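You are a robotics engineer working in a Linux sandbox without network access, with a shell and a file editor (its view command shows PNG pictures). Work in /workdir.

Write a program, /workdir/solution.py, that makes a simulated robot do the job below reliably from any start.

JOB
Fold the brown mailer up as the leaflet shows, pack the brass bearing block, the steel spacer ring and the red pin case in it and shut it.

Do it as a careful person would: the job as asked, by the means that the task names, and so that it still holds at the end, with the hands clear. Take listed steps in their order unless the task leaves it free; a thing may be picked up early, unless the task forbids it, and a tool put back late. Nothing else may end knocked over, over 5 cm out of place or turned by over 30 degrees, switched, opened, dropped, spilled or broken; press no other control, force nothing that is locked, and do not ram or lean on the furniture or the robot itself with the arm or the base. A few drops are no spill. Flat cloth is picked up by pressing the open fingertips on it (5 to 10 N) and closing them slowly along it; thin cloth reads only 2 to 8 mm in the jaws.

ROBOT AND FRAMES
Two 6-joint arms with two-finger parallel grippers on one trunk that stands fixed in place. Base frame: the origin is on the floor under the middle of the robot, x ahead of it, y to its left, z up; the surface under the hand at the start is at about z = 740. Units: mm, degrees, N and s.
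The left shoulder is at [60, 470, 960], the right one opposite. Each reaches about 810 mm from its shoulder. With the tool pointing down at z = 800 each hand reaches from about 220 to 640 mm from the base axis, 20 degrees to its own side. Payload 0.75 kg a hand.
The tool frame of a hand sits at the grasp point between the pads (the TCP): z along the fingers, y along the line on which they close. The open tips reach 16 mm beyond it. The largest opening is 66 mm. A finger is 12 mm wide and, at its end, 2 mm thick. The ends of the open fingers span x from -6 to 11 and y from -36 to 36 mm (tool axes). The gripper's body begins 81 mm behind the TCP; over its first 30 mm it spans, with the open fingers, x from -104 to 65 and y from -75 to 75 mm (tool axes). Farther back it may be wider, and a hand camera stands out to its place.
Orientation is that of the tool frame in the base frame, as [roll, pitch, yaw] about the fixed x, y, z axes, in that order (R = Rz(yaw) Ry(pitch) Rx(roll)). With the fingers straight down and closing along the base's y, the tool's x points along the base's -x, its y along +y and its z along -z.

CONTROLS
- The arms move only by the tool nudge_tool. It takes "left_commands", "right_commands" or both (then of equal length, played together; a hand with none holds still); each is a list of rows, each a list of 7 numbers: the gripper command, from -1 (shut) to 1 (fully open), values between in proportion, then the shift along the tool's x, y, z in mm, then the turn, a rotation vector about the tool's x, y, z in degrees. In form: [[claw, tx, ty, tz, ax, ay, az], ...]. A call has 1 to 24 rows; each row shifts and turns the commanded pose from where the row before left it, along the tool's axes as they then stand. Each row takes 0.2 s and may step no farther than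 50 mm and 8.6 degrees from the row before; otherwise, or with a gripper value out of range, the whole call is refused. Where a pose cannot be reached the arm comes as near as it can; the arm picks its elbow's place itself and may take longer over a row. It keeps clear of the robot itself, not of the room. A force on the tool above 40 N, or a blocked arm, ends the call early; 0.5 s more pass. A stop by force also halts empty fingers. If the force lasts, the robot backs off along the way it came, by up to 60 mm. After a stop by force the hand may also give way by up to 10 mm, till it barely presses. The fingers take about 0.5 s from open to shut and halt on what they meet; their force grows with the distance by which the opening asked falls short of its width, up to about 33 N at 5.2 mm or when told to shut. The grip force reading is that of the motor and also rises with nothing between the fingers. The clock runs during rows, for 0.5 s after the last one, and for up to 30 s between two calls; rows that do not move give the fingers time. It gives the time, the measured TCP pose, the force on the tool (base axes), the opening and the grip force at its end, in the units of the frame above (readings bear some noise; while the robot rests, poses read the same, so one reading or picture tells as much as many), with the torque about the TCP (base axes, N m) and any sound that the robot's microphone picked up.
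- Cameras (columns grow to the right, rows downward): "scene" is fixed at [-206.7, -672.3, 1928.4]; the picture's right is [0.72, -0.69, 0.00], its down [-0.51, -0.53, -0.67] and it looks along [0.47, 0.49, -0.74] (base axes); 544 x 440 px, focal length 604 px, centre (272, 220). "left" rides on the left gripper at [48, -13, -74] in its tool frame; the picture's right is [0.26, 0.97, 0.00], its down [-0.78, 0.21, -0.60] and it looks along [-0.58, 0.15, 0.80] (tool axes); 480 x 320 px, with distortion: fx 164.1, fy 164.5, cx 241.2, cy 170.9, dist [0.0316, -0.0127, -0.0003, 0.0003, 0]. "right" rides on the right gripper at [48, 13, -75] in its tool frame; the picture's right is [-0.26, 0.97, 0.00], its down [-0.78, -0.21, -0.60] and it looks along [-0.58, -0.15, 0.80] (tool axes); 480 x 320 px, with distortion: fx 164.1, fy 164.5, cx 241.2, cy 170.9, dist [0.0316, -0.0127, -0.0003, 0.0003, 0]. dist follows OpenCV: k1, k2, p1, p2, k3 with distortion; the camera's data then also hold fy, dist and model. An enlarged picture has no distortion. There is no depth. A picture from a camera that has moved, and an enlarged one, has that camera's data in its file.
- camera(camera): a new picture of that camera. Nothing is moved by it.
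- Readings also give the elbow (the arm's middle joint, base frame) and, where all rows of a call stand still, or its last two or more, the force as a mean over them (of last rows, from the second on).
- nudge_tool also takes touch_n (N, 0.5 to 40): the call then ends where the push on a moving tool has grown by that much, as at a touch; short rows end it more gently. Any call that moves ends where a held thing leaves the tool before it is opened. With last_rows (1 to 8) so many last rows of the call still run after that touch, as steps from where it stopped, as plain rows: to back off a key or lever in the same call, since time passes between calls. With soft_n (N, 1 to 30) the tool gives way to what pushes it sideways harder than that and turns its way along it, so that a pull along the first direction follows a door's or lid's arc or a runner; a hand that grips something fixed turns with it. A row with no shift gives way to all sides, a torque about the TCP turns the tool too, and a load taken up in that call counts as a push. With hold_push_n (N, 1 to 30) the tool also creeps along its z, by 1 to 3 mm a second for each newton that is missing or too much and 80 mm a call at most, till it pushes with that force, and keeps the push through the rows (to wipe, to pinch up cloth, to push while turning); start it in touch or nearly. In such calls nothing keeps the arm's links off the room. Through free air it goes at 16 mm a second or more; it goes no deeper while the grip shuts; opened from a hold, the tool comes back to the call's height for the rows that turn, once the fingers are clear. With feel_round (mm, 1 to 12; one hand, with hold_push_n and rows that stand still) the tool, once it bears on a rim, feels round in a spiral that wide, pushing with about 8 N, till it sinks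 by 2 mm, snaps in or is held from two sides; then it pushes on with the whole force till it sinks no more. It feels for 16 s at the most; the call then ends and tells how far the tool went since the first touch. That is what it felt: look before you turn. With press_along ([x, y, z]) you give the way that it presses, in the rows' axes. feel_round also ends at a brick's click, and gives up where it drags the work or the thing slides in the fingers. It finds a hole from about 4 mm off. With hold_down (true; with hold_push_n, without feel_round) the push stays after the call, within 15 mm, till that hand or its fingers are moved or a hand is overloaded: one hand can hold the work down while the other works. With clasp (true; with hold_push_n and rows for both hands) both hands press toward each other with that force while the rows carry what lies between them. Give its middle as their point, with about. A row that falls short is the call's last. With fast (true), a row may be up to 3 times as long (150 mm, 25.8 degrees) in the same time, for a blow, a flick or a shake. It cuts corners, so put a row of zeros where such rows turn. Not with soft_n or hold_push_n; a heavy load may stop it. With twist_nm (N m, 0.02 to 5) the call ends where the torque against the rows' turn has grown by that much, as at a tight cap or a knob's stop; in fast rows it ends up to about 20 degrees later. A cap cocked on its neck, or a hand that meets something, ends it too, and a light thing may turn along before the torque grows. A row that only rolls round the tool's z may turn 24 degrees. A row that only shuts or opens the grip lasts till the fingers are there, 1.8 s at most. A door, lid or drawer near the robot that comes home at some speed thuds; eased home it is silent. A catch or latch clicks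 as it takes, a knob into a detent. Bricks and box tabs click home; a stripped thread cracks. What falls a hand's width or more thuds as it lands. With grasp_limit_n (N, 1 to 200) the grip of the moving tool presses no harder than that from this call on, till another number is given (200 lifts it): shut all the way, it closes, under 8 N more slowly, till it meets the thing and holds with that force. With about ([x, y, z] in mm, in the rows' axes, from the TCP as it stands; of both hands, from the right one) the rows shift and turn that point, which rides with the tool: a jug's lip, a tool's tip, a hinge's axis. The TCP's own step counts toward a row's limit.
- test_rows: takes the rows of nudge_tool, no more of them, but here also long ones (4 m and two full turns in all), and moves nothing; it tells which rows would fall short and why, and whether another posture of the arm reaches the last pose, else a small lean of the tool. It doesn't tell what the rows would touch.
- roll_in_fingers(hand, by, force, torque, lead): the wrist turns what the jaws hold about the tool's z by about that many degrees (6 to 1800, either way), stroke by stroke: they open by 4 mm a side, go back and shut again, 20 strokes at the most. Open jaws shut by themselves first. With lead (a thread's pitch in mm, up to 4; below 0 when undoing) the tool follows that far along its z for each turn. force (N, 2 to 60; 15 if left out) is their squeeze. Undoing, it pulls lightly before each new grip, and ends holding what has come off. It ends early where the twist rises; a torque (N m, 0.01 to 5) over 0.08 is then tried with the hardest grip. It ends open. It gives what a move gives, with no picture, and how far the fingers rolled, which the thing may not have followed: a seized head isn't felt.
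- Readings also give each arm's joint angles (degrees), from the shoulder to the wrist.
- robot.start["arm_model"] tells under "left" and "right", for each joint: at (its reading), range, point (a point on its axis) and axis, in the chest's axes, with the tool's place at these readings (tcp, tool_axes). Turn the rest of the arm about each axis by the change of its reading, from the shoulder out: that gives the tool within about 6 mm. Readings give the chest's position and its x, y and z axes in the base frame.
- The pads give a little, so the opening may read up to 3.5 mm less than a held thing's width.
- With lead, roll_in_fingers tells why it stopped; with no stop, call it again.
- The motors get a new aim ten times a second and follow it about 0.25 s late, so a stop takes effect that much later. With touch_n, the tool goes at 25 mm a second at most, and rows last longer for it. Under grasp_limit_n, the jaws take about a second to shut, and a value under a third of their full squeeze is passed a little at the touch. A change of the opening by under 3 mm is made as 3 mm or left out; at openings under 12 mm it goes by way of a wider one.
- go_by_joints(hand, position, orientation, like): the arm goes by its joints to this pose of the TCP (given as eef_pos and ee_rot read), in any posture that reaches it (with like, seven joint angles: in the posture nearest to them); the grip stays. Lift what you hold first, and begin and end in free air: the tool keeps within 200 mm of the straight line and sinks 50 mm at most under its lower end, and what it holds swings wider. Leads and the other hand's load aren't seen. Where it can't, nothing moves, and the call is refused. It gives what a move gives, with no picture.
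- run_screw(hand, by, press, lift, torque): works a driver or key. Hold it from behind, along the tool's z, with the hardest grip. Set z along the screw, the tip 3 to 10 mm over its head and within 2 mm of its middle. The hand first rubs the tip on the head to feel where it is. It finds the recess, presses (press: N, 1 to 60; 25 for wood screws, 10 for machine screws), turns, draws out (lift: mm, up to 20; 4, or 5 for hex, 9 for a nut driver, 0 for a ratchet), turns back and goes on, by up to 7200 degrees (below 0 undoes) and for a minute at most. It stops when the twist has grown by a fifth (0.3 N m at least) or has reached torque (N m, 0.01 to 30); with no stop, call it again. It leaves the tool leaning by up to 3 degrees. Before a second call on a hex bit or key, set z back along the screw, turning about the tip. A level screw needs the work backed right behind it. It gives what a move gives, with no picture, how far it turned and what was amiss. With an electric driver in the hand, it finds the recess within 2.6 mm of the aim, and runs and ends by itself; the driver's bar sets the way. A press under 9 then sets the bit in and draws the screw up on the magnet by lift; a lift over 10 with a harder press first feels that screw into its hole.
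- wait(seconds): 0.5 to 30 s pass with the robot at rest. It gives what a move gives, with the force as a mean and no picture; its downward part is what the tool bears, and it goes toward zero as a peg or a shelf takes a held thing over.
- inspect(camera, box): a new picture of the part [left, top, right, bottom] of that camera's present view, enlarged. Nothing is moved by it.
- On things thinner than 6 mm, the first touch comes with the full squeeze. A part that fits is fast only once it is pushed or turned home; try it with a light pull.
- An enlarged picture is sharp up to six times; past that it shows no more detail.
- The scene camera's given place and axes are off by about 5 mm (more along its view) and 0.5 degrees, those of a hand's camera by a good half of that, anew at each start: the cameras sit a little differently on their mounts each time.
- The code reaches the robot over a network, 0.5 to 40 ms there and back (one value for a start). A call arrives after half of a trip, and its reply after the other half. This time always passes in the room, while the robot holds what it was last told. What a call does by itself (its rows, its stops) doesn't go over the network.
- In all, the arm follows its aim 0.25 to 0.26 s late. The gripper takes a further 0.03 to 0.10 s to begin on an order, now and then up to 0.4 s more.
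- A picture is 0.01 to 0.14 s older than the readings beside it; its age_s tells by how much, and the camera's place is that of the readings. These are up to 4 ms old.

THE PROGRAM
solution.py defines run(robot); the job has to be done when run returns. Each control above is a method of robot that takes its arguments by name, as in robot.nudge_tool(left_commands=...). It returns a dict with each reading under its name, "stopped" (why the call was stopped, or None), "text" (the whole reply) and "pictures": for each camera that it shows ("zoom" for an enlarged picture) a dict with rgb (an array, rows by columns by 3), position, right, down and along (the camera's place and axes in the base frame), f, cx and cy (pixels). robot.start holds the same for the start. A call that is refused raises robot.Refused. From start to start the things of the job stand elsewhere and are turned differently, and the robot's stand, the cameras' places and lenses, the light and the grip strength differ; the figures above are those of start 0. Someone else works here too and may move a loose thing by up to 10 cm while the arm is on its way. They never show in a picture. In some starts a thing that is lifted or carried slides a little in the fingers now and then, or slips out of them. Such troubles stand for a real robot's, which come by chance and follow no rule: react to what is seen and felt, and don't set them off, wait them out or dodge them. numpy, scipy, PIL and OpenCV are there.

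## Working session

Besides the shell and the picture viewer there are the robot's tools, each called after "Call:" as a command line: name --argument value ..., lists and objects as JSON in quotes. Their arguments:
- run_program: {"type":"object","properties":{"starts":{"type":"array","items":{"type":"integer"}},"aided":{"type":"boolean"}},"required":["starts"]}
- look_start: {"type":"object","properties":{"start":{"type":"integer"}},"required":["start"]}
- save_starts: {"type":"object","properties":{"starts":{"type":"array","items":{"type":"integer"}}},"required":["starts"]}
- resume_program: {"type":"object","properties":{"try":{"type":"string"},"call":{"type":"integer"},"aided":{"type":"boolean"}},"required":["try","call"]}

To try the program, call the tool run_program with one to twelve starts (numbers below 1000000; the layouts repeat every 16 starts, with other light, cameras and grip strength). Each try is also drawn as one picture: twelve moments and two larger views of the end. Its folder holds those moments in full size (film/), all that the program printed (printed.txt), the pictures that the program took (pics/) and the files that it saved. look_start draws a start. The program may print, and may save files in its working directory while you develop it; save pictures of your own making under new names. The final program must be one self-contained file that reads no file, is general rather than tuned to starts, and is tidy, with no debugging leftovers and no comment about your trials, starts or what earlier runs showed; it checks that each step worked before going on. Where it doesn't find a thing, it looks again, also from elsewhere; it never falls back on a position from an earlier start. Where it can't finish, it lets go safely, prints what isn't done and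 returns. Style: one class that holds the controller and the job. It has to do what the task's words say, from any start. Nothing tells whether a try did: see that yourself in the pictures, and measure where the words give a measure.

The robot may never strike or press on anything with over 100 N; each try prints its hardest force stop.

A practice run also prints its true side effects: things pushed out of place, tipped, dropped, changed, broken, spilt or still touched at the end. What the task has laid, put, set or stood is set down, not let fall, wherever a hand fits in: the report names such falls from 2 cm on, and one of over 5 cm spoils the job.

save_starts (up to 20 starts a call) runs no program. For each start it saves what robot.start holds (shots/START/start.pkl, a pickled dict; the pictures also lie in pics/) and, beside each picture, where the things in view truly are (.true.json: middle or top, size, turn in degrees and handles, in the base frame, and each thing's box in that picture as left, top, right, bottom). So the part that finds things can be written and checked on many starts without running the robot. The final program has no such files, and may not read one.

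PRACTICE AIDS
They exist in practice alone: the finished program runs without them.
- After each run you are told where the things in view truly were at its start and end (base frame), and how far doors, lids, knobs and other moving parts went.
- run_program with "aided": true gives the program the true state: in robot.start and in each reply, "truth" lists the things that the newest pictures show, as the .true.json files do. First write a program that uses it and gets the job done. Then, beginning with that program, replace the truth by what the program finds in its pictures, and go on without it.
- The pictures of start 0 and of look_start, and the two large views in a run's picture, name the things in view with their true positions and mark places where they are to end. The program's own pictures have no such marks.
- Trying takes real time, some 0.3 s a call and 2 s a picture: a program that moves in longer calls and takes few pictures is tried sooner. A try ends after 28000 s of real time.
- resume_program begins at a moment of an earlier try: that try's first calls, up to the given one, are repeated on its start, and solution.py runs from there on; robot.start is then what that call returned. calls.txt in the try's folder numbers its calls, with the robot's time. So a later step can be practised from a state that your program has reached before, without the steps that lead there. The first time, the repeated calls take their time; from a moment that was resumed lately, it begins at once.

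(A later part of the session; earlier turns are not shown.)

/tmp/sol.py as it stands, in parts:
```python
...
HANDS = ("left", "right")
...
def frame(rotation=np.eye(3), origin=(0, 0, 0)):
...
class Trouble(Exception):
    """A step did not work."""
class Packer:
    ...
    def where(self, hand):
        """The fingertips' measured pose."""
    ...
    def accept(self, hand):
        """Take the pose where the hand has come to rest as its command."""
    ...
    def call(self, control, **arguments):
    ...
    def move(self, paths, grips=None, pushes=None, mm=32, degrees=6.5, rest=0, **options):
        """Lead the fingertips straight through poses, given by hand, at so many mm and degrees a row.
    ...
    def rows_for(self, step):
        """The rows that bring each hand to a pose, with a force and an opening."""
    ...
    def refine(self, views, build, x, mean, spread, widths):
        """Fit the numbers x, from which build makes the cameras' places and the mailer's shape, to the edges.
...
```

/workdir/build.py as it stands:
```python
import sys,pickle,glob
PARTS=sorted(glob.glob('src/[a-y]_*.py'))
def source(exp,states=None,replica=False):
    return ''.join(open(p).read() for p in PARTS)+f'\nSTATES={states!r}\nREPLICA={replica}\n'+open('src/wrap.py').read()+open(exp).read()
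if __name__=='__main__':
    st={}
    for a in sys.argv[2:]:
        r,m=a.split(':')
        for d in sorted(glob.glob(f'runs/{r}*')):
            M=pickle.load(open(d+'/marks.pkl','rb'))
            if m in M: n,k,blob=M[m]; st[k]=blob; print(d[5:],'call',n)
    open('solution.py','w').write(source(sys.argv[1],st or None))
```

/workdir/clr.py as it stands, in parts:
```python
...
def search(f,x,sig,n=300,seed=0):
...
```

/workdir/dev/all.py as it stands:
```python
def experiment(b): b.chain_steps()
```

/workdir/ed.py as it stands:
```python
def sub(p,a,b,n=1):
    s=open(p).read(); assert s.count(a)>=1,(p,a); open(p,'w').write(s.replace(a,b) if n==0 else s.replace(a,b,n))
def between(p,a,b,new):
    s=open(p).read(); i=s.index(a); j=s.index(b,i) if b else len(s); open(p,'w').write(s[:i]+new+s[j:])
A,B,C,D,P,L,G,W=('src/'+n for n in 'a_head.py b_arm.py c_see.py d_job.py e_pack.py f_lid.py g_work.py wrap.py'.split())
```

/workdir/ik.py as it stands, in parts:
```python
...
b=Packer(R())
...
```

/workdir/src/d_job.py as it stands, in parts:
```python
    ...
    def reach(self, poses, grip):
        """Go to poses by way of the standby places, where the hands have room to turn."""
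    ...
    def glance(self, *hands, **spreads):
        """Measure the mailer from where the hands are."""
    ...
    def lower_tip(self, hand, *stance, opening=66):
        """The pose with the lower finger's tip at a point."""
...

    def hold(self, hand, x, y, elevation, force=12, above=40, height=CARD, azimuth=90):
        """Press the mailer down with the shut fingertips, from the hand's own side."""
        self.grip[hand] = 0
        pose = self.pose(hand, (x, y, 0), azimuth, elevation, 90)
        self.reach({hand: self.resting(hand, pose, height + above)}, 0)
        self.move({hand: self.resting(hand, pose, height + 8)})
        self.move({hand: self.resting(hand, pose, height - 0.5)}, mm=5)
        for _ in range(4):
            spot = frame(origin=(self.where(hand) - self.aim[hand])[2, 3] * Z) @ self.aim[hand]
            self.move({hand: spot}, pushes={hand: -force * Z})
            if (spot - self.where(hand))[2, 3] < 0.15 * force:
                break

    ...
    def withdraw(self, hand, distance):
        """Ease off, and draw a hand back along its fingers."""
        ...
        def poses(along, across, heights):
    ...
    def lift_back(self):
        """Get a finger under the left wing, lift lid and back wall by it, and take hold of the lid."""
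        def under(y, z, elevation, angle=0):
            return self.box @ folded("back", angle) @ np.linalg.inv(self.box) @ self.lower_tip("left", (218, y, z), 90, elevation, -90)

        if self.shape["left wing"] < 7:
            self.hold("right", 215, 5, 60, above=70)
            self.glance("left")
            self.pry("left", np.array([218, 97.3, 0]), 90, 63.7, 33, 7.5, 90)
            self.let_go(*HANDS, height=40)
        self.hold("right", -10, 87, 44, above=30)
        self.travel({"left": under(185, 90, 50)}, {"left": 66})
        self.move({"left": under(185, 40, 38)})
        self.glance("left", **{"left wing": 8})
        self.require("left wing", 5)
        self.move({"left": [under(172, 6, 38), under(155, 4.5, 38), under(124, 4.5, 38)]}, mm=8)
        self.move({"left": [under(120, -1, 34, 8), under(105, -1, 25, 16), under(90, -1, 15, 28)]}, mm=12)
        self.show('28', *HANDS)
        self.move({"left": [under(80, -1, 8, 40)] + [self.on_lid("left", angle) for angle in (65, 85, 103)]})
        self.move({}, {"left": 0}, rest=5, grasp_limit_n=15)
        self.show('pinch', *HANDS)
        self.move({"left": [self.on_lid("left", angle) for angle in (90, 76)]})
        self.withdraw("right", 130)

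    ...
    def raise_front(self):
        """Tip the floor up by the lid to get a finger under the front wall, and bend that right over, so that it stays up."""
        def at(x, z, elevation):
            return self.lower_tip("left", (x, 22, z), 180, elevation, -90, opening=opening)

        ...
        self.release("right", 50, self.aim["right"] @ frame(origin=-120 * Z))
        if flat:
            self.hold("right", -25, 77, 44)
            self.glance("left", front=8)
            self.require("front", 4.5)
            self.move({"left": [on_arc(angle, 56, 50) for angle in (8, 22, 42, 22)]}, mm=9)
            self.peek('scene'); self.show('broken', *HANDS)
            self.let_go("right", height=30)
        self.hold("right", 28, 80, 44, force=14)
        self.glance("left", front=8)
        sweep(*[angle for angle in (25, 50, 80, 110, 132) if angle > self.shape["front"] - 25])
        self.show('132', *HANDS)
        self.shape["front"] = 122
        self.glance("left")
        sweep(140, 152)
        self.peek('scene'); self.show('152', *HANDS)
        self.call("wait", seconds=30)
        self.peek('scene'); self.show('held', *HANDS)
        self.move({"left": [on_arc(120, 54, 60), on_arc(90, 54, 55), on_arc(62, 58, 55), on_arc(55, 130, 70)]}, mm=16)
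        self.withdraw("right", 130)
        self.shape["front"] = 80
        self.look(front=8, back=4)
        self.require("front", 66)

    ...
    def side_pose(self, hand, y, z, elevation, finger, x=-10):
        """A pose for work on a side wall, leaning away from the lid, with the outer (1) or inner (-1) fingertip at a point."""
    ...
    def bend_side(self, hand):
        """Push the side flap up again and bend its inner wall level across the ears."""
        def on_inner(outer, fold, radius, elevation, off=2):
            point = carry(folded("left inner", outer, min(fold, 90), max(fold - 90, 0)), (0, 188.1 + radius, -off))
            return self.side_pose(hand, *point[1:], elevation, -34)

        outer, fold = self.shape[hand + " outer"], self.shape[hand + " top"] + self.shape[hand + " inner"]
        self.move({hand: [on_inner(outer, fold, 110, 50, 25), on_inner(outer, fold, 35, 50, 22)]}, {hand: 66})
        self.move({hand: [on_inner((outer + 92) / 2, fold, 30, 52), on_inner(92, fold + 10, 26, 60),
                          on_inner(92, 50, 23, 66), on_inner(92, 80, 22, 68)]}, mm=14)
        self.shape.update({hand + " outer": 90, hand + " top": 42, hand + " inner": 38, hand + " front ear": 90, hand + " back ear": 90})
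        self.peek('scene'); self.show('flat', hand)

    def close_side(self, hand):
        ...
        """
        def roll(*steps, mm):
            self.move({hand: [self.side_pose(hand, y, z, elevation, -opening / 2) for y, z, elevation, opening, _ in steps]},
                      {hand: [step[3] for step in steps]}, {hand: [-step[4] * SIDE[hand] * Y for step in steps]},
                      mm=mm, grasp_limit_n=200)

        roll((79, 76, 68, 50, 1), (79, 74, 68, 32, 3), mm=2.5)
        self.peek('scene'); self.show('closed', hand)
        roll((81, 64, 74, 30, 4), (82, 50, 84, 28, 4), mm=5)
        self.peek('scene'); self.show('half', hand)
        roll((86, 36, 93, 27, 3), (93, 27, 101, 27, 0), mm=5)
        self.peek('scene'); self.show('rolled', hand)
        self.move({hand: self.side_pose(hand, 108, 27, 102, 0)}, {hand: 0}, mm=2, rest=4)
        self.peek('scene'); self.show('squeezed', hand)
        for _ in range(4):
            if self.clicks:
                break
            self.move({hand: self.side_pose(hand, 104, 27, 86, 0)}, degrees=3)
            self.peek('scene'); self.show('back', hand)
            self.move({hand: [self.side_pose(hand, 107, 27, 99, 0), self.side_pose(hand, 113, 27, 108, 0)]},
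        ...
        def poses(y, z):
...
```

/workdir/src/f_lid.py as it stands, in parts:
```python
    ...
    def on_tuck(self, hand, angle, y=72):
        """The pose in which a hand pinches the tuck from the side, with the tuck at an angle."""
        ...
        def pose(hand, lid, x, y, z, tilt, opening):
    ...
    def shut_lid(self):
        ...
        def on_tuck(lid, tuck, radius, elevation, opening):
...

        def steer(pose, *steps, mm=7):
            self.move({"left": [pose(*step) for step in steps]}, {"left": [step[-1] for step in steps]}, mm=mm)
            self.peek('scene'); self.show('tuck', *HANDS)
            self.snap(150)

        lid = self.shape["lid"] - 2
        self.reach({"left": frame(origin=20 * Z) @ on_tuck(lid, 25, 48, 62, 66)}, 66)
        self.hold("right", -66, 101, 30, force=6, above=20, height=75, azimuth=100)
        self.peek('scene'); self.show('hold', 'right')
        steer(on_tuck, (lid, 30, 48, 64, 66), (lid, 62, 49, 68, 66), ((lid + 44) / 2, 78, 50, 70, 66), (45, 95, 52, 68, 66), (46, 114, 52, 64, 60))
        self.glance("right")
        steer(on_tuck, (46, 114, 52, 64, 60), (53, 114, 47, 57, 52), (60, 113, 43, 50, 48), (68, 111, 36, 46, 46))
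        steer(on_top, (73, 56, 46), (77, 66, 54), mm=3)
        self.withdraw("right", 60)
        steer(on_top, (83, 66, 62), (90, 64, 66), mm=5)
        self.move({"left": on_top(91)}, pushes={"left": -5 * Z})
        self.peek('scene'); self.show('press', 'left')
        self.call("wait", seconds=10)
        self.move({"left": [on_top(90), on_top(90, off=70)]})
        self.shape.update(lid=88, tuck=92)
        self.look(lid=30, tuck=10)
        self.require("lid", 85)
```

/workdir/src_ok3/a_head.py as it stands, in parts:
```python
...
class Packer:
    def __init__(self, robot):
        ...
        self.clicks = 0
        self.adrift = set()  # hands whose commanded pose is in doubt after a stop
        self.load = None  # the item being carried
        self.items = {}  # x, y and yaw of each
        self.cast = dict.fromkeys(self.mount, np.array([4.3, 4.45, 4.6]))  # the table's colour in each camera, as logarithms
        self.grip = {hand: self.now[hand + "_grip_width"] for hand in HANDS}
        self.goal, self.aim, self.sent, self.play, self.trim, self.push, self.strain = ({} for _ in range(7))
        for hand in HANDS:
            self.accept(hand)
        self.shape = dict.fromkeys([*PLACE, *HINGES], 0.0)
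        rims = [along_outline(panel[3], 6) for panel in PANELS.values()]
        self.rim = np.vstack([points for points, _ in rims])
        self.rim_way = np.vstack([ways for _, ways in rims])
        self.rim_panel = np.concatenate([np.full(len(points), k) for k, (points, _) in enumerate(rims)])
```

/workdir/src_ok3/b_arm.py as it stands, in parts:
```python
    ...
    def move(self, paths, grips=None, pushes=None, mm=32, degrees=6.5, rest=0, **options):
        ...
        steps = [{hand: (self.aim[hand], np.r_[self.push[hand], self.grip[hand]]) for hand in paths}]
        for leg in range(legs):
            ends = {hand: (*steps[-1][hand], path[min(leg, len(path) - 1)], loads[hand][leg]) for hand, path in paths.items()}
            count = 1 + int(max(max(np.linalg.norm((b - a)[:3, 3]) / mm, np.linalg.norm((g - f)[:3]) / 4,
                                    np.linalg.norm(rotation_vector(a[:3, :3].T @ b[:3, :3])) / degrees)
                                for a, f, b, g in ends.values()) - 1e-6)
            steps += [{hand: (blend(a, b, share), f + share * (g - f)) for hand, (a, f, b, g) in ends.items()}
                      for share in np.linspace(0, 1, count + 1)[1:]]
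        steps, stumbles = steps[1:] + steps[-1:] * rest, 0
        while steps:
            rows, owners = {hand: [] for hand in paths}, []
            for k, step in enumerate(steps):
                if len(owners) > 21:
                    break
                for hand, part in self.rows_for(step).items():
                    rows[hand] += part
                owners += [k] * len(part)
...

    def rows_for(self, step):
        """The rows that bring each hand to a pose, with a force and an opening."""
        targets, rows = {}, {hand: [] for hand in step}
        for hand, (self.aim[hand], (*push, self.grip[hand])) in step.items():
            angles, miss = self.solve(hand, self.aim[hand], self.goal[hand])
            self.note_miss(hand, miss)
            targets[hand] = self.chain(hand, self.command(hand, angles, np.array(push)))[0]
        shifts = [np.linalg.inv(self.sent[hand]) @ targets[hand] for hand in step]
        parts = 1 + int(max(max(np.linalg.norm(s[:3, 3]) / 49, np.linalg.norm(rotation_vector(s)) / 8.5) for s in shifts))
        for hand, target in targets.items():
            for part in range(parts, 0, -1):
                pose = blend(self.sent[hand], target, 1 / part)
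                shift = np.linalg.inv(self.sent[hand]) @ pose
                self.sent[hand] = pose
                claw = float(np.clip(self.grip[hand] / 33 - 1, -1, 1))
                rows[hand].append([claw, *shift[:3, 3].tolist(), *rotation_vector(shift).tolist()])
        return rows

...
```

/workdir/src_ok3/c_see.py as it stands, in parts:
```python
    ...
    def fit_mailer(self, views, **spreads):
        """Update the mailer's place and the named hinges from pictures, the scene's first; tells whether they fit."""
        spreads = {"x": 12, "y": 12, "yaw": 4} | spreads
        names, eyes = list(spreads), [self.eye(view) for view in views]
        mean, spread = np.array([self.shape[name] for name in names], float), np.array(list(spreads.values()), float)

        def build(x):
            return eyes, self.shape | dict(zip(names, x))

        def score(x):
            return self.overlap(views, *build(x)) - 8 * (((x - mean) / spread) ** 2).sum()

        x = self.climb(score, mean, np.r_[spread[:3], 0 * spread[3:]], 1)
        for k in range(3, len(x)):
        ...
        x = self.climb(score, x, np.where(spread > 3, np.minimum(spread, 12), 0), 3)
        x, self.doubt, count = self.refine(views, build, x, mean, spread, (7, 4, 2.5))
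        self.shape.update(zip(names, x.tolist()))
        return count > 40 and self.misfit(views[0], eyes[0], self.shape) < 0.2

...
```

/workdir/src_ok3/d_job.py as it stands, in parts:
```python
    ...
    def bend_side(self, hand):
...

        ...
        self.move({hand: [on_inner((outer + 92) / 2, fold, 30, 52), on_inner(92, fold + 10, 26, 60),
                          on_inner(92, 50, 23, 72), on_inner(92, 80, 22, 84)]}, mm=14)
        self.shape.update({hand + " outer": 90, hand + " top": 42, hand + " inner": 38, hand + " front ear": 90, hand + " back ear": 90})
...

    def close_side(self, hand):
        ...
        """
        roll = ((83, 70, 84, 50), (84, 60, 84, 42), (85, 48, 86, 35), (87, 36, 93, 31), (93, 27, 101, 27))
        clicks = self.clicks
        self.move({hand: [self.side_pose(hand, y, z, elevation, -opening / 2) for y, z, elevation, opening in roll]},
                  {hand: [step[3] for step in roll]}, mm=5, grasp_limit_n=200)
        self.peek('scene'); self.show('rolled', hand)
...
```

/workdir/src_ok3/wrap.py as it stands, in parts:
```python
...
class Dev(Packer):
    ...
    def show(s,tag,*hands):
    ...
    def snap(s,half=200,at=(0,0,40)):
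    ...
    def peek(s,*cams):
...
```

```bash
cd /workdir
cat > t.py <<'E'
from ed import *
between(B,"        steps, stumbles = steps[1:]","    def rows_for",'''        self.perform(steps[1:] + steps[-1:] * rest, options)

    def perform(self, steps, options):
        """Send steps to the robot, and take them up again where card that gives way in the jaws has stopped it."""
        stumbles = 0
        while steps:
            rows, owners = {hand: [] for hand in steps[0]}, []
            for k, step in enumerate(steps):
                if len(owners) > 21:
                    break
                for hand, part in self.rows_for(step).items():
                    rows[hand] += part
                owners += [k] * len(part)
            for first in range(0, len(owners), 24):
                reply = self.call("nudge_tool", **{h + "_commands": rows[h][first:first + 24] for h in rows}, **options)
                self.note_shortfall(reply)
                stop = reply["stopped"]
                if stop:
                    break
            if not stop:
                steps = steps[owners[-1] + 1:]
                continue
            idle = {hand: (self.aim[hand], np.r_[self.push[hand], self.grip[hand]]) for hand in HANDS}
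            self.halted()
            row, stumbles = re.search(r"row (\\d+)", stop), stumbles + 1
            if stumbles > 2 or self.load or not row or "held thing" not in stop:
                raise Trouble(f"a move was stopped: {stop}")
            steps = [idle | step for step in steps[owners[first + int(row[1]) - 1]:]]

    def halted(self):
        """After a stop, both arms' commands are their measured poses."""
        for hand in HANDS:
            self.accept(hand)
        self.adrift.update(HANDS)

    def note_shortfall(self, reply):
        """Mind the hands that, by a reply, could not quite take a pose."""
        for key in reply:
            if "out of reach" in key:
                hand = key.split()[0]
                self.adrift.add(hand)
                if any(float(mm) > 15 for mm in re.findall(r"short by ([\\d.]+) mm", str(reply[key]))):
                    self.accept(hand)
                    raise Trouble(f"the {hand} arm fell short of its aim")

''')
sub(B,'''            self.accept(hand)
            self.adrift.add(hand)
            raise Trouble(f"the {hand} arm was stopped''','''            self.halted()
            raise Trouble(f"the {hand} arm was stopped''')
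# sides
sub(D,"on_inner(92, 50, 23, 66), on_inner(92, 80, 22, 68)]","on_inner(92, 50, 23, 72), on_inner(92, 80, 22, 84)]")
between(D,"        def roll(*steps, mm):","        self.peek('scene'); self.show('rolled'",'''        roll = ((83, 70, 84, 50), (84, 60, 84, 42), (85, 48, 86, 35), (87, 36, 93, 31), (93, 27, 101, 27))
        self.move({hand: [self.side_pose(hand, y, z, elevation, -opening / 2) for y, z, elevation, opening in roll]},
                  {hand: [step[3] for step in roll]}, mm=5, grasp_limit_n=200)
''')
# holders
sub(D,"def hold(self, hand, x, y, elevation, force=12,","def hold(self, hand, x, y, elevation, force=10,")
sub(D,'self.hold("right", 215, 5, 60, above=70)','self.hold("right", 215, 5, 60, force=12, above=70)')
sub(D,'self.hold("right", 28, 80, 44, force=14)','self.hold("right", 28, 92, 44)')
sub(D,'''            return self.lower_tip("left", (x, 22, z), 180, elevation, -90, opening=opening)''','''            return self.lower_tip("left", (x, -24, z), 180, elevation, -90, opening=opening)''')
sub(D,'self.call("wait", seconds=30)','self.call("wait", seconds=16)')
E
python3 t.py; grep -n "out of reach" runs/057_start10/log.txt | head -3; cat rs2.py; cat dev/syn.py; ls dev st
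```

```text
48:   NOTE 303 right hand out of reach, approached as far as the arm can row 1 (row 1: the arm can't take that pose from this posture; short by 0.0 mm and 4.0 degrees)
59:   NOTE 341 right hand out of reach, approached as far as the arm can row 1 (row 1: the arm can't take that pose from this posture; short by 0.0 mm and 3.0 degrees)
"""dev: replica with saved stage states.  rs2.py exp.py [from-mark] [simparams] [filmparams]"""
import sys,time,warnings,pickle,os; warnings.filterwarnings('ignore')
from sim import *
from build import source
KEYS=('top','rest','latched','cmd','qc','gc','aim','gaim','off','ncall','t0')
def save(S,b,name):
    st=np.zeros(mujoco.mj_stateSize(S.m,mujoco.mjtState.mjSTATE_INTEGRATION)); mujoco.mj_getState(S.m,S.d,st,mujoco.mjtState.mjSTATE_INTEGRATION)
    os.makedirs('st',exist_ok=True)
    pickle.dump((st,{k:getattr(S,k) for k in KEYS},S.m.actuator_forcerange.copy(),{k:v for k,v in b.__dict__.items() if k not in('robot',)}),open(f'st/{name}.pkl','wb'))
def runsim(exp,mark='',start=0,seed=0,keep=True,**par):
    g={}; exec(compile(source(exp,None,True),'src','exec'),g); S=Sim(start,seed,**par); t=time.time()
    Dev=g['Dev']; b=Dev(S); m0=Dev.mark
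    if mark:
        st,k,fr,d=pickle.load(open(f'st/{mark}.pkl','rb')); mujoco.mj_setState(S.m,S.d,st,mujoco.mjtState.mjSTATE_INTEGRATION); S.__dict__.update(k); S.m.actuator_forcerange[:]=fr; b.__dict__.update(d); S.crease(); mujoco.mj_forward(S.m,S.d)
    else: b.survey()
    def mk(s,n):
        m0(s,n)
        if keep: save(S,s,n)
    Dev.mark=mk
    try: g['experiment'](b)
    except Exception:
        import traceback; print(traceback.format_exc()[-500:])
    print('sim',round(b.now['time']),'real',round(time.time()-t,1)); return S,b
if __name__=='__main__':
    a=sys.argv+['']*3
    kw=dict(at=(285,0,0),brk=.6)|eval('dict(%s)'%a[3]); fk=eval('dict(%s)'%a[4])
    S,b=runsim(a[1],a[2],**kw)
    if fk: S.film('pics/f.png',**fk)
def experiment(b):
    b.require=lambda *a:None; b.show=lambda *a:None; b.mark=lambda *a:None
    keep=dict(b.shape)
    b.glance=lambda *a,**k:None; b.look=lambda *a,**k:b.retire(*HANDS)
    for k,(what,step,*a) in enumerate(b.steps()):
        if k<6 or 'pack' in what: continue
        try: step(*a); print('ok',what)
        except Trouble as e: print('trouble',what,e); b.back_off()
dev:
a1.py
all.py
base.py
e1.py
e2.py
syn.py
x1.py
x2.py
x3.py
x4.py
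x5.py

st:
1.pkl
2.pkl
3.pkl
4.pkl
5.pkl
B.pkl
D.pkl
E.pkl
F.pkl
G.pkl
H.pkl
I.pkl
K.pkl
```

```bash
cd /workdir && cat > t.py <<'E'
from ed import *
sub(C,'''        x, self.doubt, count = self.refine(views, build, x, mean, spread, (7, 4, 2.5))''','''        surprising = np.abs(x - mean) > 3 * spread
        x, self.doubt, count = self.refine(views, build, x, np.where(surprising, x, mean), spread, (7, 4, 2.5))''')
between(L,"        def steer(pose,","        self.withdraw(\"right\", 60)",'''        def steer(pose, *steps, mm=7, push=0):
            self.move({"left": [pose(*step) for step in steps]}, {"left": [step[-1] for step in steps]}, {"left": push * X}, mm=mm)
            self.peek('scene'); self.show('tuck', *HANDS)
            self.snap(150)
            if (self.where("left") - self.aim["left"])[2, 3] > 16:
                raise Trouble("the tuck has landed on the front wall")

        lid = self.shape["lid"] - 2
        self.reach({"left": frame(origin=20 * Z) @ on_tuck(lid, 25, 48, 62, 66)}, 66)
        self.hold("right", -66, 101, 30, force=6, above=20, height=75, azimuth=100)
        self.peek('scene'); self.show('hold', 'right')
        steer(on_tuck, (lid, 30, 48, 64, 66), (lid, 62, 49, 68, 66), ((lid + 44) / 2, 78, 50, 70, 66), (45, 95, 52, 68, 66), (46, 114, 52, 64, 60))
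        self.glance("right")
        steer(on_tuck, (46, 117, 52, 64, 60), (53, 117, 47, 57, 52), (60, 116, 43, 50, 48), (68, 112, 36, 46, 46), push=2)
        steer(on_top, (73, 56, 46), (77, 66, 54), mm=3)
''')
E
python3 t.py; grep -E " tuck  " runs/057_*/log.txt | cut -c6-200
```

```text
057_start1/log.txt:675 tuck      l[-25 12 129] e[-5.8 -2.7 -0.9] f[-1 -3 4] g60 r[-70 -102  72] e[-4.1 -0.7 -0.8] f[-3 -5 13] g0 box(3,-0,-1) lid49 tk108
057_start1/log.txt:680 tuck      l[-43 12 105] e[-3.3 -2.8 1.8] f[-1 0 6] g46 r[-70 -102  73] e[-3.5 -0.1 0.1] f[-4 -4 12] g0 box(2,-1,-0) lid62
057_start1/log.txt:683 tuck      l[-54 12 95] e[1.2 -3.  6.4] f[-5 10 3] g55 r[-70 -102  73] e[-3.5 -0.1 0.1] f[-4 -4 12] g0 box(2,-1,-0) lid71 tk103
057_start1/log.txt:687 tuck      l[-60 14 66] e[3.6 -0.6 3.7] f[2 -2 6] g66 r[-77 -154 115] e[-2.1 -0.6 3.3] f[5 4 -6] g0 box(2,-1,-0) lid85 tk94
057_start11/log.txt:637 tuck      l[-24 13 131] e[-5.1 -2.  1.8] f[-1 0 5] g60 r[-65 -100  79] e[0.8 1.2 -0.3] f[6 6 6] g0 box(3,3,1) lid47 tk103
057_start11/log.txt:642 tuck      l[-40 13 112] e[0. -2.3 9.2] f[0 -1 8] g49 r[-68 -97 78] e[0.4 0.6 -1.1] f[5 4 7] g0 box(3,4,-1) lid60
057_start11/log.txt:645 tuck      l[-43 10 113] e[12.5 -4.7 24.6] f[-3 7 13] g56 r[-68 -97 78] e[0.4 0.6 -1.1] f[5 4 8] g0 box(3,4,-1) F87 tk100
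057_start11/log.txt:649 tuck      l[-40 10 106] e[23.4 -5.3 43.1] f[3 1 27] g66 r[-79 -148 120] e[-0.5 1.2 1.8] f[6 5 -6] g0 box(3,4,-1) F84 lid66 tk92
057_start11/log.txt:684 tuck      l[-25 11 133] e[-5.6 -3.9 3.3] f[-2 -1 5] g60 r[-66 -100  78] e[0.4 0.9 0.3] f[1 2 8] g0 box(-1,2,0) tk105
057_start11/log.txt:689 tuck      l[-43 10 109] e[-3.2 -4.9 5.6] f[0 -2 6] g46 r[-65 -99 78] e[0.1 0.9 0.2] f[1 3 8] g0 box(-1,3,1) lid63
057_start11/log.txt:692 tuck      l[-53 11 96] e[2.3 -3.5 7.3] f[-6 8 3] g54 r[-65 -99 78] e[0.3 0.7 -0.1] f[2 2 7] g0 box(-1,3,1) lid72 tk102
057_start11/log.txt:696 tuck      l[-62 14 70] e[1.7 -1.4 6.9] f[3 -1 7] g66 r[-76 -152 121] e[-1.1 -0.5 3.4] f[6 4 -6] g0 box(-1,3,1) lid84 tk95
057_start15/log.txt:656 tuck      l[-23 10 130] e[-3.2 -4.6 0.6] f[0 -1 6] g60 r[-67 -98 76] e[-0.6 2.6 -1. ] f[3 3 8] g0 box(4,-1,0) lid48 tk109
057_start15/log.txt:661 tuck      l[-42 10 103] e[-2.6 -4.6 0.4] f[-1 -2 6] g46 r[-66 -98 76] e[-0.4 2.8 -0.2] f[3 4 7] g0 box(3,-1,0) lid64 tk108
057_start15/log.txt:664 tuck      l[-53 12 91] e[1.9 -3.  2.3] f[-6 10 3] g55 r[-66 -98 76] e[-0.4 2.8 -0.2] f[3 3 8] g0 box(3,-1,0) lid73 tk102
057_start15/log.txt:668 tuck      l[-60 13 65] e[3.5 -2.5 2.7] f[3 -2 6] g66 r[-77 -151 115] e[-2.6 1.2 -0.1] f[6 4 -7] g0 box(3,-1,0) lid86 tk93
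057_start2/log.txt:664 tuck      l[-24 14 129] e[-4.6 -1.5 -0. ] f[-1 -2 6] g60 r[-64 -100  77] e[1.5 0.6 0. ] f[1 1 9] g0 box(-3,-2,-1) lid48 tk108
057_start2/log.txt:669 tuck      l[-42 13 104] e[-2.6 -2.  1.3] f[0 -1 6] g47 r[-64 -101  77] e[1.3 0.6 -0.1] f[2 0 9] g0 box(-3,-2,-0) lid62 tk106
057_start2/log.txt:672 tuck      l[-54 14 92] e[1.7 -0.9 3.1] f[-7 9 3] g55 r[-64 -101  77] e[1.3 0.6 -0.1] f[1 0 8] g0 box(-3,-2,-0) lid72 tk102
057_start2/log.txt:676 tuck      l[-60 15 66] e[3.3 0.2 3.7] f[2 -2 4] g66 r[-77 -151 118] e[-2.7 0.9 1.9] f[4 4 -6] g0 box(-3,-2,-0) lid85 tk94
057_start7/log.txt:634 tuck      l[-21 14 132] e[-1.6 -1.3 2. ] f[2 -1 6] g62 r[-71 -105  40] e[-5.4 -3.6 -9.2] f[-4 -2 5] g0 box(22,-77,13) lid44
057_start7/log.txt:639 tuck      l[-40 19 127] e[-0.1 4.1 23.8] f[1 -4 4] g46 r[-91 -9 40] e[-5.4 -2.1 -8.7] f[-4 -1 4] g0 box(20,-46,8) lid53 MISS25
057_start7/log.txt:642 tuck      l[-58 20 112] e[-2.5 4.9 23.2] f[0 -6 6] g54 r[-92 -9 39] e[-6.2 -1.5 -9.6] f[-3 -1 3] g0 box(20,-46,9) lid64 tk-6 MISS25
057_start7/log.txt:646 tuck      l[-63 16 107] e[0.7 0.7 44. ] f[-2 11 10] g66 r[-108 -53  93] e[-2.1 1.7 5.2] f[5 0 -7] g0 box(23,-46,10) tk-0 MISS29
057_start7/log.txt:675 tuck      l[-26 51 144] e[-6.1 36.3 14.2] f[-1 3 8] g62 r[-65 -96 74] e[0.8 4.5 -0.2] f[-2 0 12] g0 box(-2,-8,2) lid64 MISS78
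057_start7/log.txt:704 tuck      l[-35 57 139] e[-15.5 41.5  9.5] f[-2 17 6] g60 r[-65 -97 74] e[0.8 3.8 -0. ] f[-1 1 14] g0 box(-8,-29,10) B89 lid44 lw99 MISS82
057_start7/log.txt:709 tuck      l[-20 75 153] e[19.2 59.9 50. ] f[1 1 2] g48 r[-70 -58 74] e[1.5 3.5 -0. ] f[-2 1 12] g0 box(-1,-2,-2) lid41 lw88 MISS126
057_start7/log.txt:712 tuck      l[-40 71 125] e[15.2 56.3 36.5] f[0 1 2] g54 r[-70 -58 74] e[1.5 3.5 -0. ] f[0 0 13] g0 box(-1,-2,-2) lid54 MISS125
057_start7/log.txt:716 tuck      l[-48 70 113] e[15.8 54.7 50.7] f[1 -1 -1] g66 r[-90 -109 116] e[0.9 1. 3. ] f[4 -2 -4] g0 box(-1,-2,-2) B90 lid59 tk-0 MISS125
```

```bash
cd /workdir && cat > dev/x6.py <<'E'
def experiment(b):
    b.VERB=2; b.raise_front()
E
timeout 500 python3 rs2.py dev/x6.py 5 "keep=False" 2>&1 | cut -c1-230 | tail -40
```

```text
 62 tipped    l[-112 -22  75] e[-0.1 0.4 -2.1] f[-8 16 2] g66 q[70 40 81 -35 49 -10] r[159 -79 116] e[-0.8 0. -3.1] f[-18 -7  6] g3 q[15 58 69 96 69 88] box(1,0,0) B47 lid8 lbe-0 lw15 rfe0 rbe-0
        l_fing1>lid:15.2 l_fing1>lw:16.6 l_fing-1>lid:9.8 l_fing-1>lw:14.6 r_fing1>rw:3.1 r_fing-1>rw:4.0 r_fing1>lid:5.7 r_fing-1>lid:7.0
Traceback (most recent call last):
  File "/workdir/rs2.py", line 20, in runsim
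    try: g['experiment'](b)
         ~~~~~~~~~~~~~~~^^^
  File "src", line 1562, in experiment
  File "src", line 942, in raise_front
  File "src", line 769, in require
Trouble: the front panel stands at 0 degrees

sim 122 real 2.8
```

```bash
cd /workdir && cat > dev/x6.py <<'E'
def experiment(b):
    b.require=lambda *a:None; b.glance=lambda *a,**k:None; b.shape['back']=78
    b.VERB=2; b.raise_front()
E
timeout 500 python3 rs2.py dev/x6.py 5 "keep=False" 2>&1 | cut -c1-230 | tail -40; cat clr.py | head -40
```

```text
 62 tipped    l[-123 -24  75] e[-0.1 0.4 -2.1] f[-8 16 2] g66 q[70 40 81 -35 49 -10] r[151 -80 118] e[-0.6 -0.4 -3.9] f[-18 -8  6] g3 q[15 58 68 95 69 89] box(-7,-2,0) B48 lid7 lbe-0 lw15 rfe0 rbe-0
        l_fing1>lid:15.2 l_fing1>lw:16.6 l_fing-1>lid:9.8 l_fing-1>lw:14.6 r_fing1>rw:3.2 r_fing-1>rw:3.0 r_fing1>lid:7.7 r_fing-1>lid:6.1
 72 broken    l[-94 -23 38] e[-0.6 0.9 -2.8] f[3 -5 5] g66 q[71 46 82 -53 44 6] r[-25 -77  3] e[-0. -0.2 -0.2] f[2 1 16] g-2 q[35 41 106 97 30 -42] box(14,-6,-2) lid10
        r_fing1>lid:7.0 r_fing1>rw:4.6 r_fing-1>lid:11.7 r_fing-1>rw:6.4 l_fing-1>F:4.1 l_fing-1>table:4.6 r_fing1>floor:7.0
   HIT 79 raise_front:946>hold:791>perform:299 ('right_bracket', 'rw') 0.0
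 80 132       l[3 -16 54] e[5.7 8.1 -5.8] f[-20 22  2] g66 q[59 57 50 -25 56 -31] r[28 -92  3] e[-0.3 -0. -0.1] f[2 1 16] g-2 q[28 44 99 84 34 -33] box(15,-5,-2) B50
        r_fing1>floor:6.6
 81 152       l[12 -17 37] e[2.4 7.2 -9.3] f[-23 24  3] g66 q[58 61 45 -24 57 -32] r[28 -92  3] e[-0.3 -0. -0.2] f[2 1 16] g-2 q[28 44 99 84 34 -33] box(15,-5,-2) 
        r_fing1>floor:6.4
 82 held      l[12 -17 36] e[2.4 7.2 -9.4] f[-23 24  3] g66 q[58 61 45 -24 57 -32] r[28 -92  3] e[-0.3 -0. -0.2] f[2 1 16] g-1 q[28 44 99 84 34 -33] box(15,-5,-2) 
        r_fing1>floor:6.9
sim 157 real 4.8
"""dev: clearance of hand poses in the replica"""
import warnings; warnings.filterwarnings('ignore')
from ik import *
import sim,mujoco
S=sim.Sim(0,at=(450,0,0)); m,d=S.m,S.d
SH={'front':'F','back':'B','lid':'lid','tuck':'tuck'}
for _s in HANDS:
    for n,k in (('outer','O'),('top','T'),('inner','I'),('front ear','fe'),('back ear','be'),('wing','w')): SH[_s+' '+n]=_s[0]+k
GR={h:[i for i,n in enumerate(S.gname) if n.startswith(h+'_') and not n.endswith(('_base','_upper'))] for h in HANDS}
ENV=[i for i,n in enumerate(S.gname) if n in sim.PAN or n in ('table','margin','leaflet')]
def put(shape,qs,grips):
    d.joint('floor').qpos=[shape['x']/1e3,shape['y']/1e3,.7414,cos(shape['yaw']/2),0,0,sin(shape['yaw']/2)]
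    for n,k in SH.items(): d.joint(k).qpos=np.radians(shape.get(n,0))
    for h,q in qs.items():
        d.qpos[S.qi[h]]=np.radians(q)
        for k in (1,-1): d.joint(f'{h}g{k}').qpos=grips.get(h,0)/2000
def gaps(h,exempt=(),cap=30):
    o=[]
    for i in GR[h]:
        for j in ENV+GR[OTHER[h]]:
            if '_fing' in S.gname[i] and S.gname[j] in exempt: continue
            if np.linalg.norm(d.geom_xpos[i]-d.geom_xpos[j])-m.geom_rbound[i]-m.geom_rbound[j]>cap/1e3: continue
            g=mujoco.mj_geomDistance(m,d,i,j,cap/1e3,None)*1e3
            if g<cap-.01: o.append((round(g),S.gname[i].split('_')[1]+'>'+S.gname[j]))
    return sorted(o)
def margin(h,q):
    r=b.arm[h]['range']; return min((q-r[:,0]).min(),(r[:,1]-q).min(),q[4]-12,q[2]-48)
def evaluate(h,steps,other=None,cap=25,verbose=False):
    """steps: (pose, shape changes, grip, exempt panels)"""
    qo=b.posture(OTHER[h],other if other is not None else b.standby(OTHER[h])); worst=[]; q=None
    for P,sh,g,ex in steps:
        try: q,miss=(b.posture(h,P),0) if q is None else b.solve(h,P,q)
        except Trouble: return -99
        put(b.shape|sh,{h:q,OTHER[h]:qo},{h:g}); G=gaps(h,ex,cap)
        worst.append(min([cap,margin(h,q)-3*miss]+[x[0] for x in G]))
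        if verbose: print('  ',carry(np.linalg.inv(b.box),P[:3,3]).round(),q.round(),G[:4])
    return min(worst)+.15*np.mean(worst)
def search(f,x,sig,n=300,seed=0):
    r=np.random.default_rng(seed); x=np.array(x,float); best=f(x)
```

```bash
cd /workdir && for t in " 28  " " broken " " 132  " " 152  " " 148  "; do echo "== $t"; grep -E "^ *[0-9]+$t" runs/05[67]_*/log.txt | sed -E 's/^runs\/([0-9]+)_start([0-9]+)\/log.txt: *[0-9]+ [a-z0-9]+ +l.*g66 r/\1 s\2 r/' | cut -c1-150; done
```

```text
==  28  
056 s1 r[-14 -94  4] e[-1.6 0.1 -0.6] f[0 -2 20] g0 box(3,-2,-1) tilt5 B15 lid8 lw18 rfe5 rbe4 rO5
056 s13 r[-10 -92  5] e[-0.1 0.  0.2] f[1 1 20] g0 box(-1,-0,-0) tilt4 B15 lid9 lw22 rfe3 rbe2 rO4
056 s2 r[-12 -92  4] e[-1.2 0.6 -0.2] f[0 0 22] g0 box(-3,-2,-1) tilt2 B18 lid8 lw16 rfe2 rO3
056 s5 r[-14 -94  4] e[-2.8 -0.4 1.3] f[-5 -7 26] g0 box(-1,-0,-1) tilt4 B15 lid8 lw18 rfe4 rbe3 rO4
056 s6 r[-14 -93  4] e[-0.9 1. -0.4] f[0 0 22] g0 box(2,-0,-1) tilt4 B16 lid8 lw15 rfe3 rbe2 rO4
056 s7 r[-10 -97  1] e[0.8 -2.5 0.3] f[-3 -6 28] g0 box(4,1,-1) tilt4 B16 lid9 lw18 rfe4 rbe3 rO4
056 s8 r[-11 -93  4] e[0.4 -0.3 -0.4] f[0 -3 21] g0 box(-4,-3,-1) tilt2 B19 lid9 lw15 rfe2 rO3
056 s9 r[-15 -94  4] e[-1.9 0.8 0.3] f[0 0 22] g0 box(-5,-2,-1) tilt5 B15 lid8 lw21 rfe5 rbe4 rO5
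057 s1 r[-11 -88  2] e[-1. -0.  0.2] f[-2 -4 23] g0 box(2,-1,-1) B21 lid8 lw16
057 s10 r[-9 -87  3] e[0.4 -0.4 -0.5] f[0 0 20] g0 box(2,3,0) B19 lid8 lw15 rO2
057 s11 r[-8 -87  5] e[0.8 0.1 0.1] f[-1 -1 20] g0 box(1,-0,-1) B19 lid8 lw19
057 s13 r[-12 -85  3] e[-2.4 1.7 -0.6] f[0 -1 20] g0 box(-1,-0,-1) B21 lid8 lw16
057 s15 r[-10 -87  3] e[-0.4 -1. -0.6] f[1 0 22] g0 box(5,-2,-2) B19 lid8 lw19 rO2
057 s2 r[-10 -87  3] e[-0. -0.7 -1.7] f[0 0 22] g0 box(-3,-1,-0) B21 lid8 lw16
057 s5 r[-10 -86  4] e[-0.3 0.8 -0.9] f[0 -2 20] g0 box(-0,-1,-1) B20 lid8 lw18
057 s7 r[-10 -89  0] e[-0.3 -2.2 0.1] f[-3 -7 27] g0 box(6,-0,-2) B19 lid8 lw23 rO2
057 s8 r[-8 -88  4] e[1.1 -0.8 -0.8] f[0 0 20] g0 box(-3,-4,-0) B20 lid8 lw17
057 s9 r[-9 -86  4] e[0.5 0.5 0.5] f[1 -1 20] g0 box(-4,-2,-2) B19 lid8 lw21 rO2
==  broken 
056 s1 r[-27 -76  2] e[-0.5 2.7 -0.4] f[-3 -4 19] g0 box(5,-2,-3) F20 B75
056 s13 r[-30 -78  4] e[0.2 1.9 0.3] f[-1 0 18] g0 box(-0,0,-1) F22 B75
056 s2 r[-24 -81  4] e[3.4 -2.1 -0.3] f[-2 -4 21] g0 box(-2,-3,-2) F23 B75
056 s5 r[-30 -73  3] e[1.3 0.9 -0.3] f[-1 1 18] g0 box(0,-3,-1) F22 B75
056 s6 r[-28 -81  4] e[0.3 -0.3 -0.2] f[1 -1 19] g0 box(-2,2,-1) F21 B76
056 s7 r[-27 -80  1] e[1.9 -1.7 -0.6] f[-2 -4 19] g0 box(4,-0,-2) F24 B75
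056 s8 r[-27 -77  5] e[0.9 1.6 0.3] f[0 -2 20] g0 box(-2,-4,-1) F21 B75
056 s9 r[-29 -79  3] e[-1.3 0.6 -0.6] f[-3 -1 21] g0 box(-6,-3,-1) F24 B75
057 s1 r[-27 -74  2] e[-1.  0.1 -0.1] f[-2 -4 19] g0 box(4,-1,-1) F23 B75
057 s10 r[-31 -74  3] e[-1.2 -1. -0.4] f[-5 -5 21] g0 box(3,4,-1) F21 B75
057 s11 r[-28 -74  5] e[0.4 1.5 0. ] f[0 0 17] g0 box(-2,3,0) F22 B74
057 s13 r[-26 -73  3] e[0.7 1.1 -0.2] f[-1 -1 20] g0 box(-2,-0,-0) F22 B74
057 s15 r[-32 -73  3] e[-1.1 1. -0.1] f[-1 -2 19] g0 box(2,-1,-1) F22 B75
057 s2 r[-26 -77  3] e[2.8 -0.9 -0.9] f[-2 -3 20] g0 box(-5,-3,-1) F24 B74
057 s5 r[-33 -79  3] e[-3.6 2.8 -0.3] f[0 2 17] g0 box(-2,-2,-2) F20 B75
057 s7 r[-29 -71  1] e[1.6 0.4 -0.3] f[-3 -4 21] g0 box(1,-1,-2) F28 B74
057 s8 r[-25 -75  5] e[2.2 0.9 0.3] f[0 0 19] g0 box(-1,-5,-1) F20 B75
057 s9 r[-30 -78  3] e[1.4 0. -0.8] f[-2 -1 19] g0 box(-5,-3,-1) F23 B75
==  132  
057 s1 r[19 -91  2] e[1.3 -0.2 -0.1] f[-3 -2 20] g0 box(8,-0,-5) F121
057 s10 r[20 -91  2] e[1.1 -1.6 -0.4] f[0 0 19] g0 box(9,5,-4) F118
057 s11 r[24 -91  6] e[2.9 0.6 0.3] f[-1 -1 21] g0 box(7,3,-4) F117
057 s13 r[22 -89  4] e[2.7 0.9 -0.3] f[-2 -1 20] g0 box(5,2,-5) F120
057 s15 r[22 -89  3] e[1.6 -1.1 -0.2] f[-2 -2 22] g0 box(6,1,-3) F123
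057 s2 r[24 -89  4] e[3.4 1.8 0.3] f[3 2 21] g0 box(7,-1,-6) F118
057 s5 r[22 -89  4] e[3.1 1.8 0.5] f[-2 -1 24] g0 box(3,0,-3) F121
057 s7 r[20 -90  1] e[2.6 0.7 0.2] f[0 0 21] g0 box(5,1,-3) F125
057 s8 r[23 -91  6] e[4.2 0.5 -0.2] f[4 2 19] g0 box(5,-4,-5) F120
057 s9 r[12 -92  3] e[-0.1 2. -0.4] f[-2 -1 22] g0 box(-8,-3,-2) F128 rO0
==  152  
057 s1 r[20 -91  2] e[2. -0.7 -0.3] f[-1 -1 19] g0 box(6,-1,-2) F140 lfe-10 rfe-10
057 s10 r[21 -91  2] e[2.5 -2.5 -0.3] f[0 -1 18] g0 box(5,5,-1) F140 lfe-9 rfe-9
057 s11 r[23 -90  6] e[3.7 0.3 0.3] f[-1 -1 19] g0 box(2,2,-1) F140 lfe-9 rfe-9
057 s13 r[22 -90  4] e[3.3 0.5 -0.5] f[-1 -1 19] g0 box(0,1,-0) F140 lfe-10 rfe-10
057 s15 r[22 -90  3] e[1.6 -1. -0.2] f[-2 -2 23] g0 box(3,-1,0) F142 lfe-13 rfe-13
057 s2 r[24 -89  4] e[4.1 1.6 0.3] f[0 1 21] g0 box(1,-2,-3) F140 lfe-10 rfe-10
057 s5 r[22 -89  4] e[3.7 1.3 0.3] f[-3 -1 22] g0 box(1,-0,-1) F141 lfe-11 rfe-11
057 s7 r[23 -91  1] e[2.9 0.6 0. ] f[-1 0 22] g0 box(5,-0,-1) F142 lfe-12 rfe-12 rO0
057 s8 r[22 -93  5] e[4.4 -0.3 -0.9] f[3 3 18] g0 box(1,-6,-1) F140 lfe-10 rfe-10
057 s9 r[16 -92  3] e[-0.1 2. -0.4] f[-2 0 22] g0 box(-6,-4,-1) F141 lfe-12 rfe-12
==  148  
056 s1 r[25 -94  3] e[0.5 1.5 0.1] f[-2 -2 20] g0 box(14,-0,-6) F134 B73
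056 s13 r[28 -92  4] e[2.1 0. -0.6] f[-2 -2 22] g0 box(5,3,-4) F135 rfe-1
056 s2 r[28 -94  4] e[2.2 0.5 -0.8] f[0 1 21] g0 box(12,-1,-8) F131
056 s5 r[27 -92  3] e[3. 1.2 0.5] f[2 3 20] g0 box(1,-1,-2) F138 lfe-6 rfe-6
056 s6 r[24 -92  4] e[-0.5 1.1 0.2] f[0 1 20] g0 box(4,3,-3) F137 lfe-3 rfe-3
056 s7 r[25 -94  1] e[1.1 -1.5 -0.5] f[-2 -3 23] g0 box(7,2,-5) F137 lfe-3 rfe-3
056 s8 r[28 -93  6] e[3.5 0.3 0. ] f[3 2 20] g0 box(6,-3,-6) F135
056 s9 r[24 -94  3] e[1.5 0.2 -2.2] f[2 2 20] g0 box(-4,-3,-3) F139 lfe-7 rfe-7
```

```bash
cd /workdir && cat > t.py <<'E'
from ed import *
sub(D,'self.hold("right", 28, 92, 44)','self.hold("right", 28, 91, 44, force=11)')
sub(D,'(x, -24, z), 180','(x, 22, z), 180')
E
python3 t.py; timeout 500 python3 rs2.py dev/syn.py 5 "keep=False" 2>&1 | cut -c1-200 | tail -30; python3 build.py dev/all.py
```

```text
   HIT 77 raise_front:946>hold:787>perform:299 ('right_bracket', 'rw') 0.1
ok raise the front wall
   HIT 107 fold_ears:1018>fold_ear:1005>perform:299 ('right_rail', 'rw') 0.4
ok fold the right ears in
ok fold the left ears in
   HIT 183 fold_side:1114>close_side:1083>perform:299 ('left_bracket', 'lid') 0.2
trouble fold the left side wall the left tabs did not click home
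trouble fold the right side wall the right tabs did not click home
ok seat the side walls
ok bend the tuck
ok bend the left wing
ok bend the right wing
ok put the wings in
   HIT 311 shut_lid:1377>hold:791>perform:299 ('right_rail', 'rI') 0.6
ok shut the lid
sim 626 real 33.2
```

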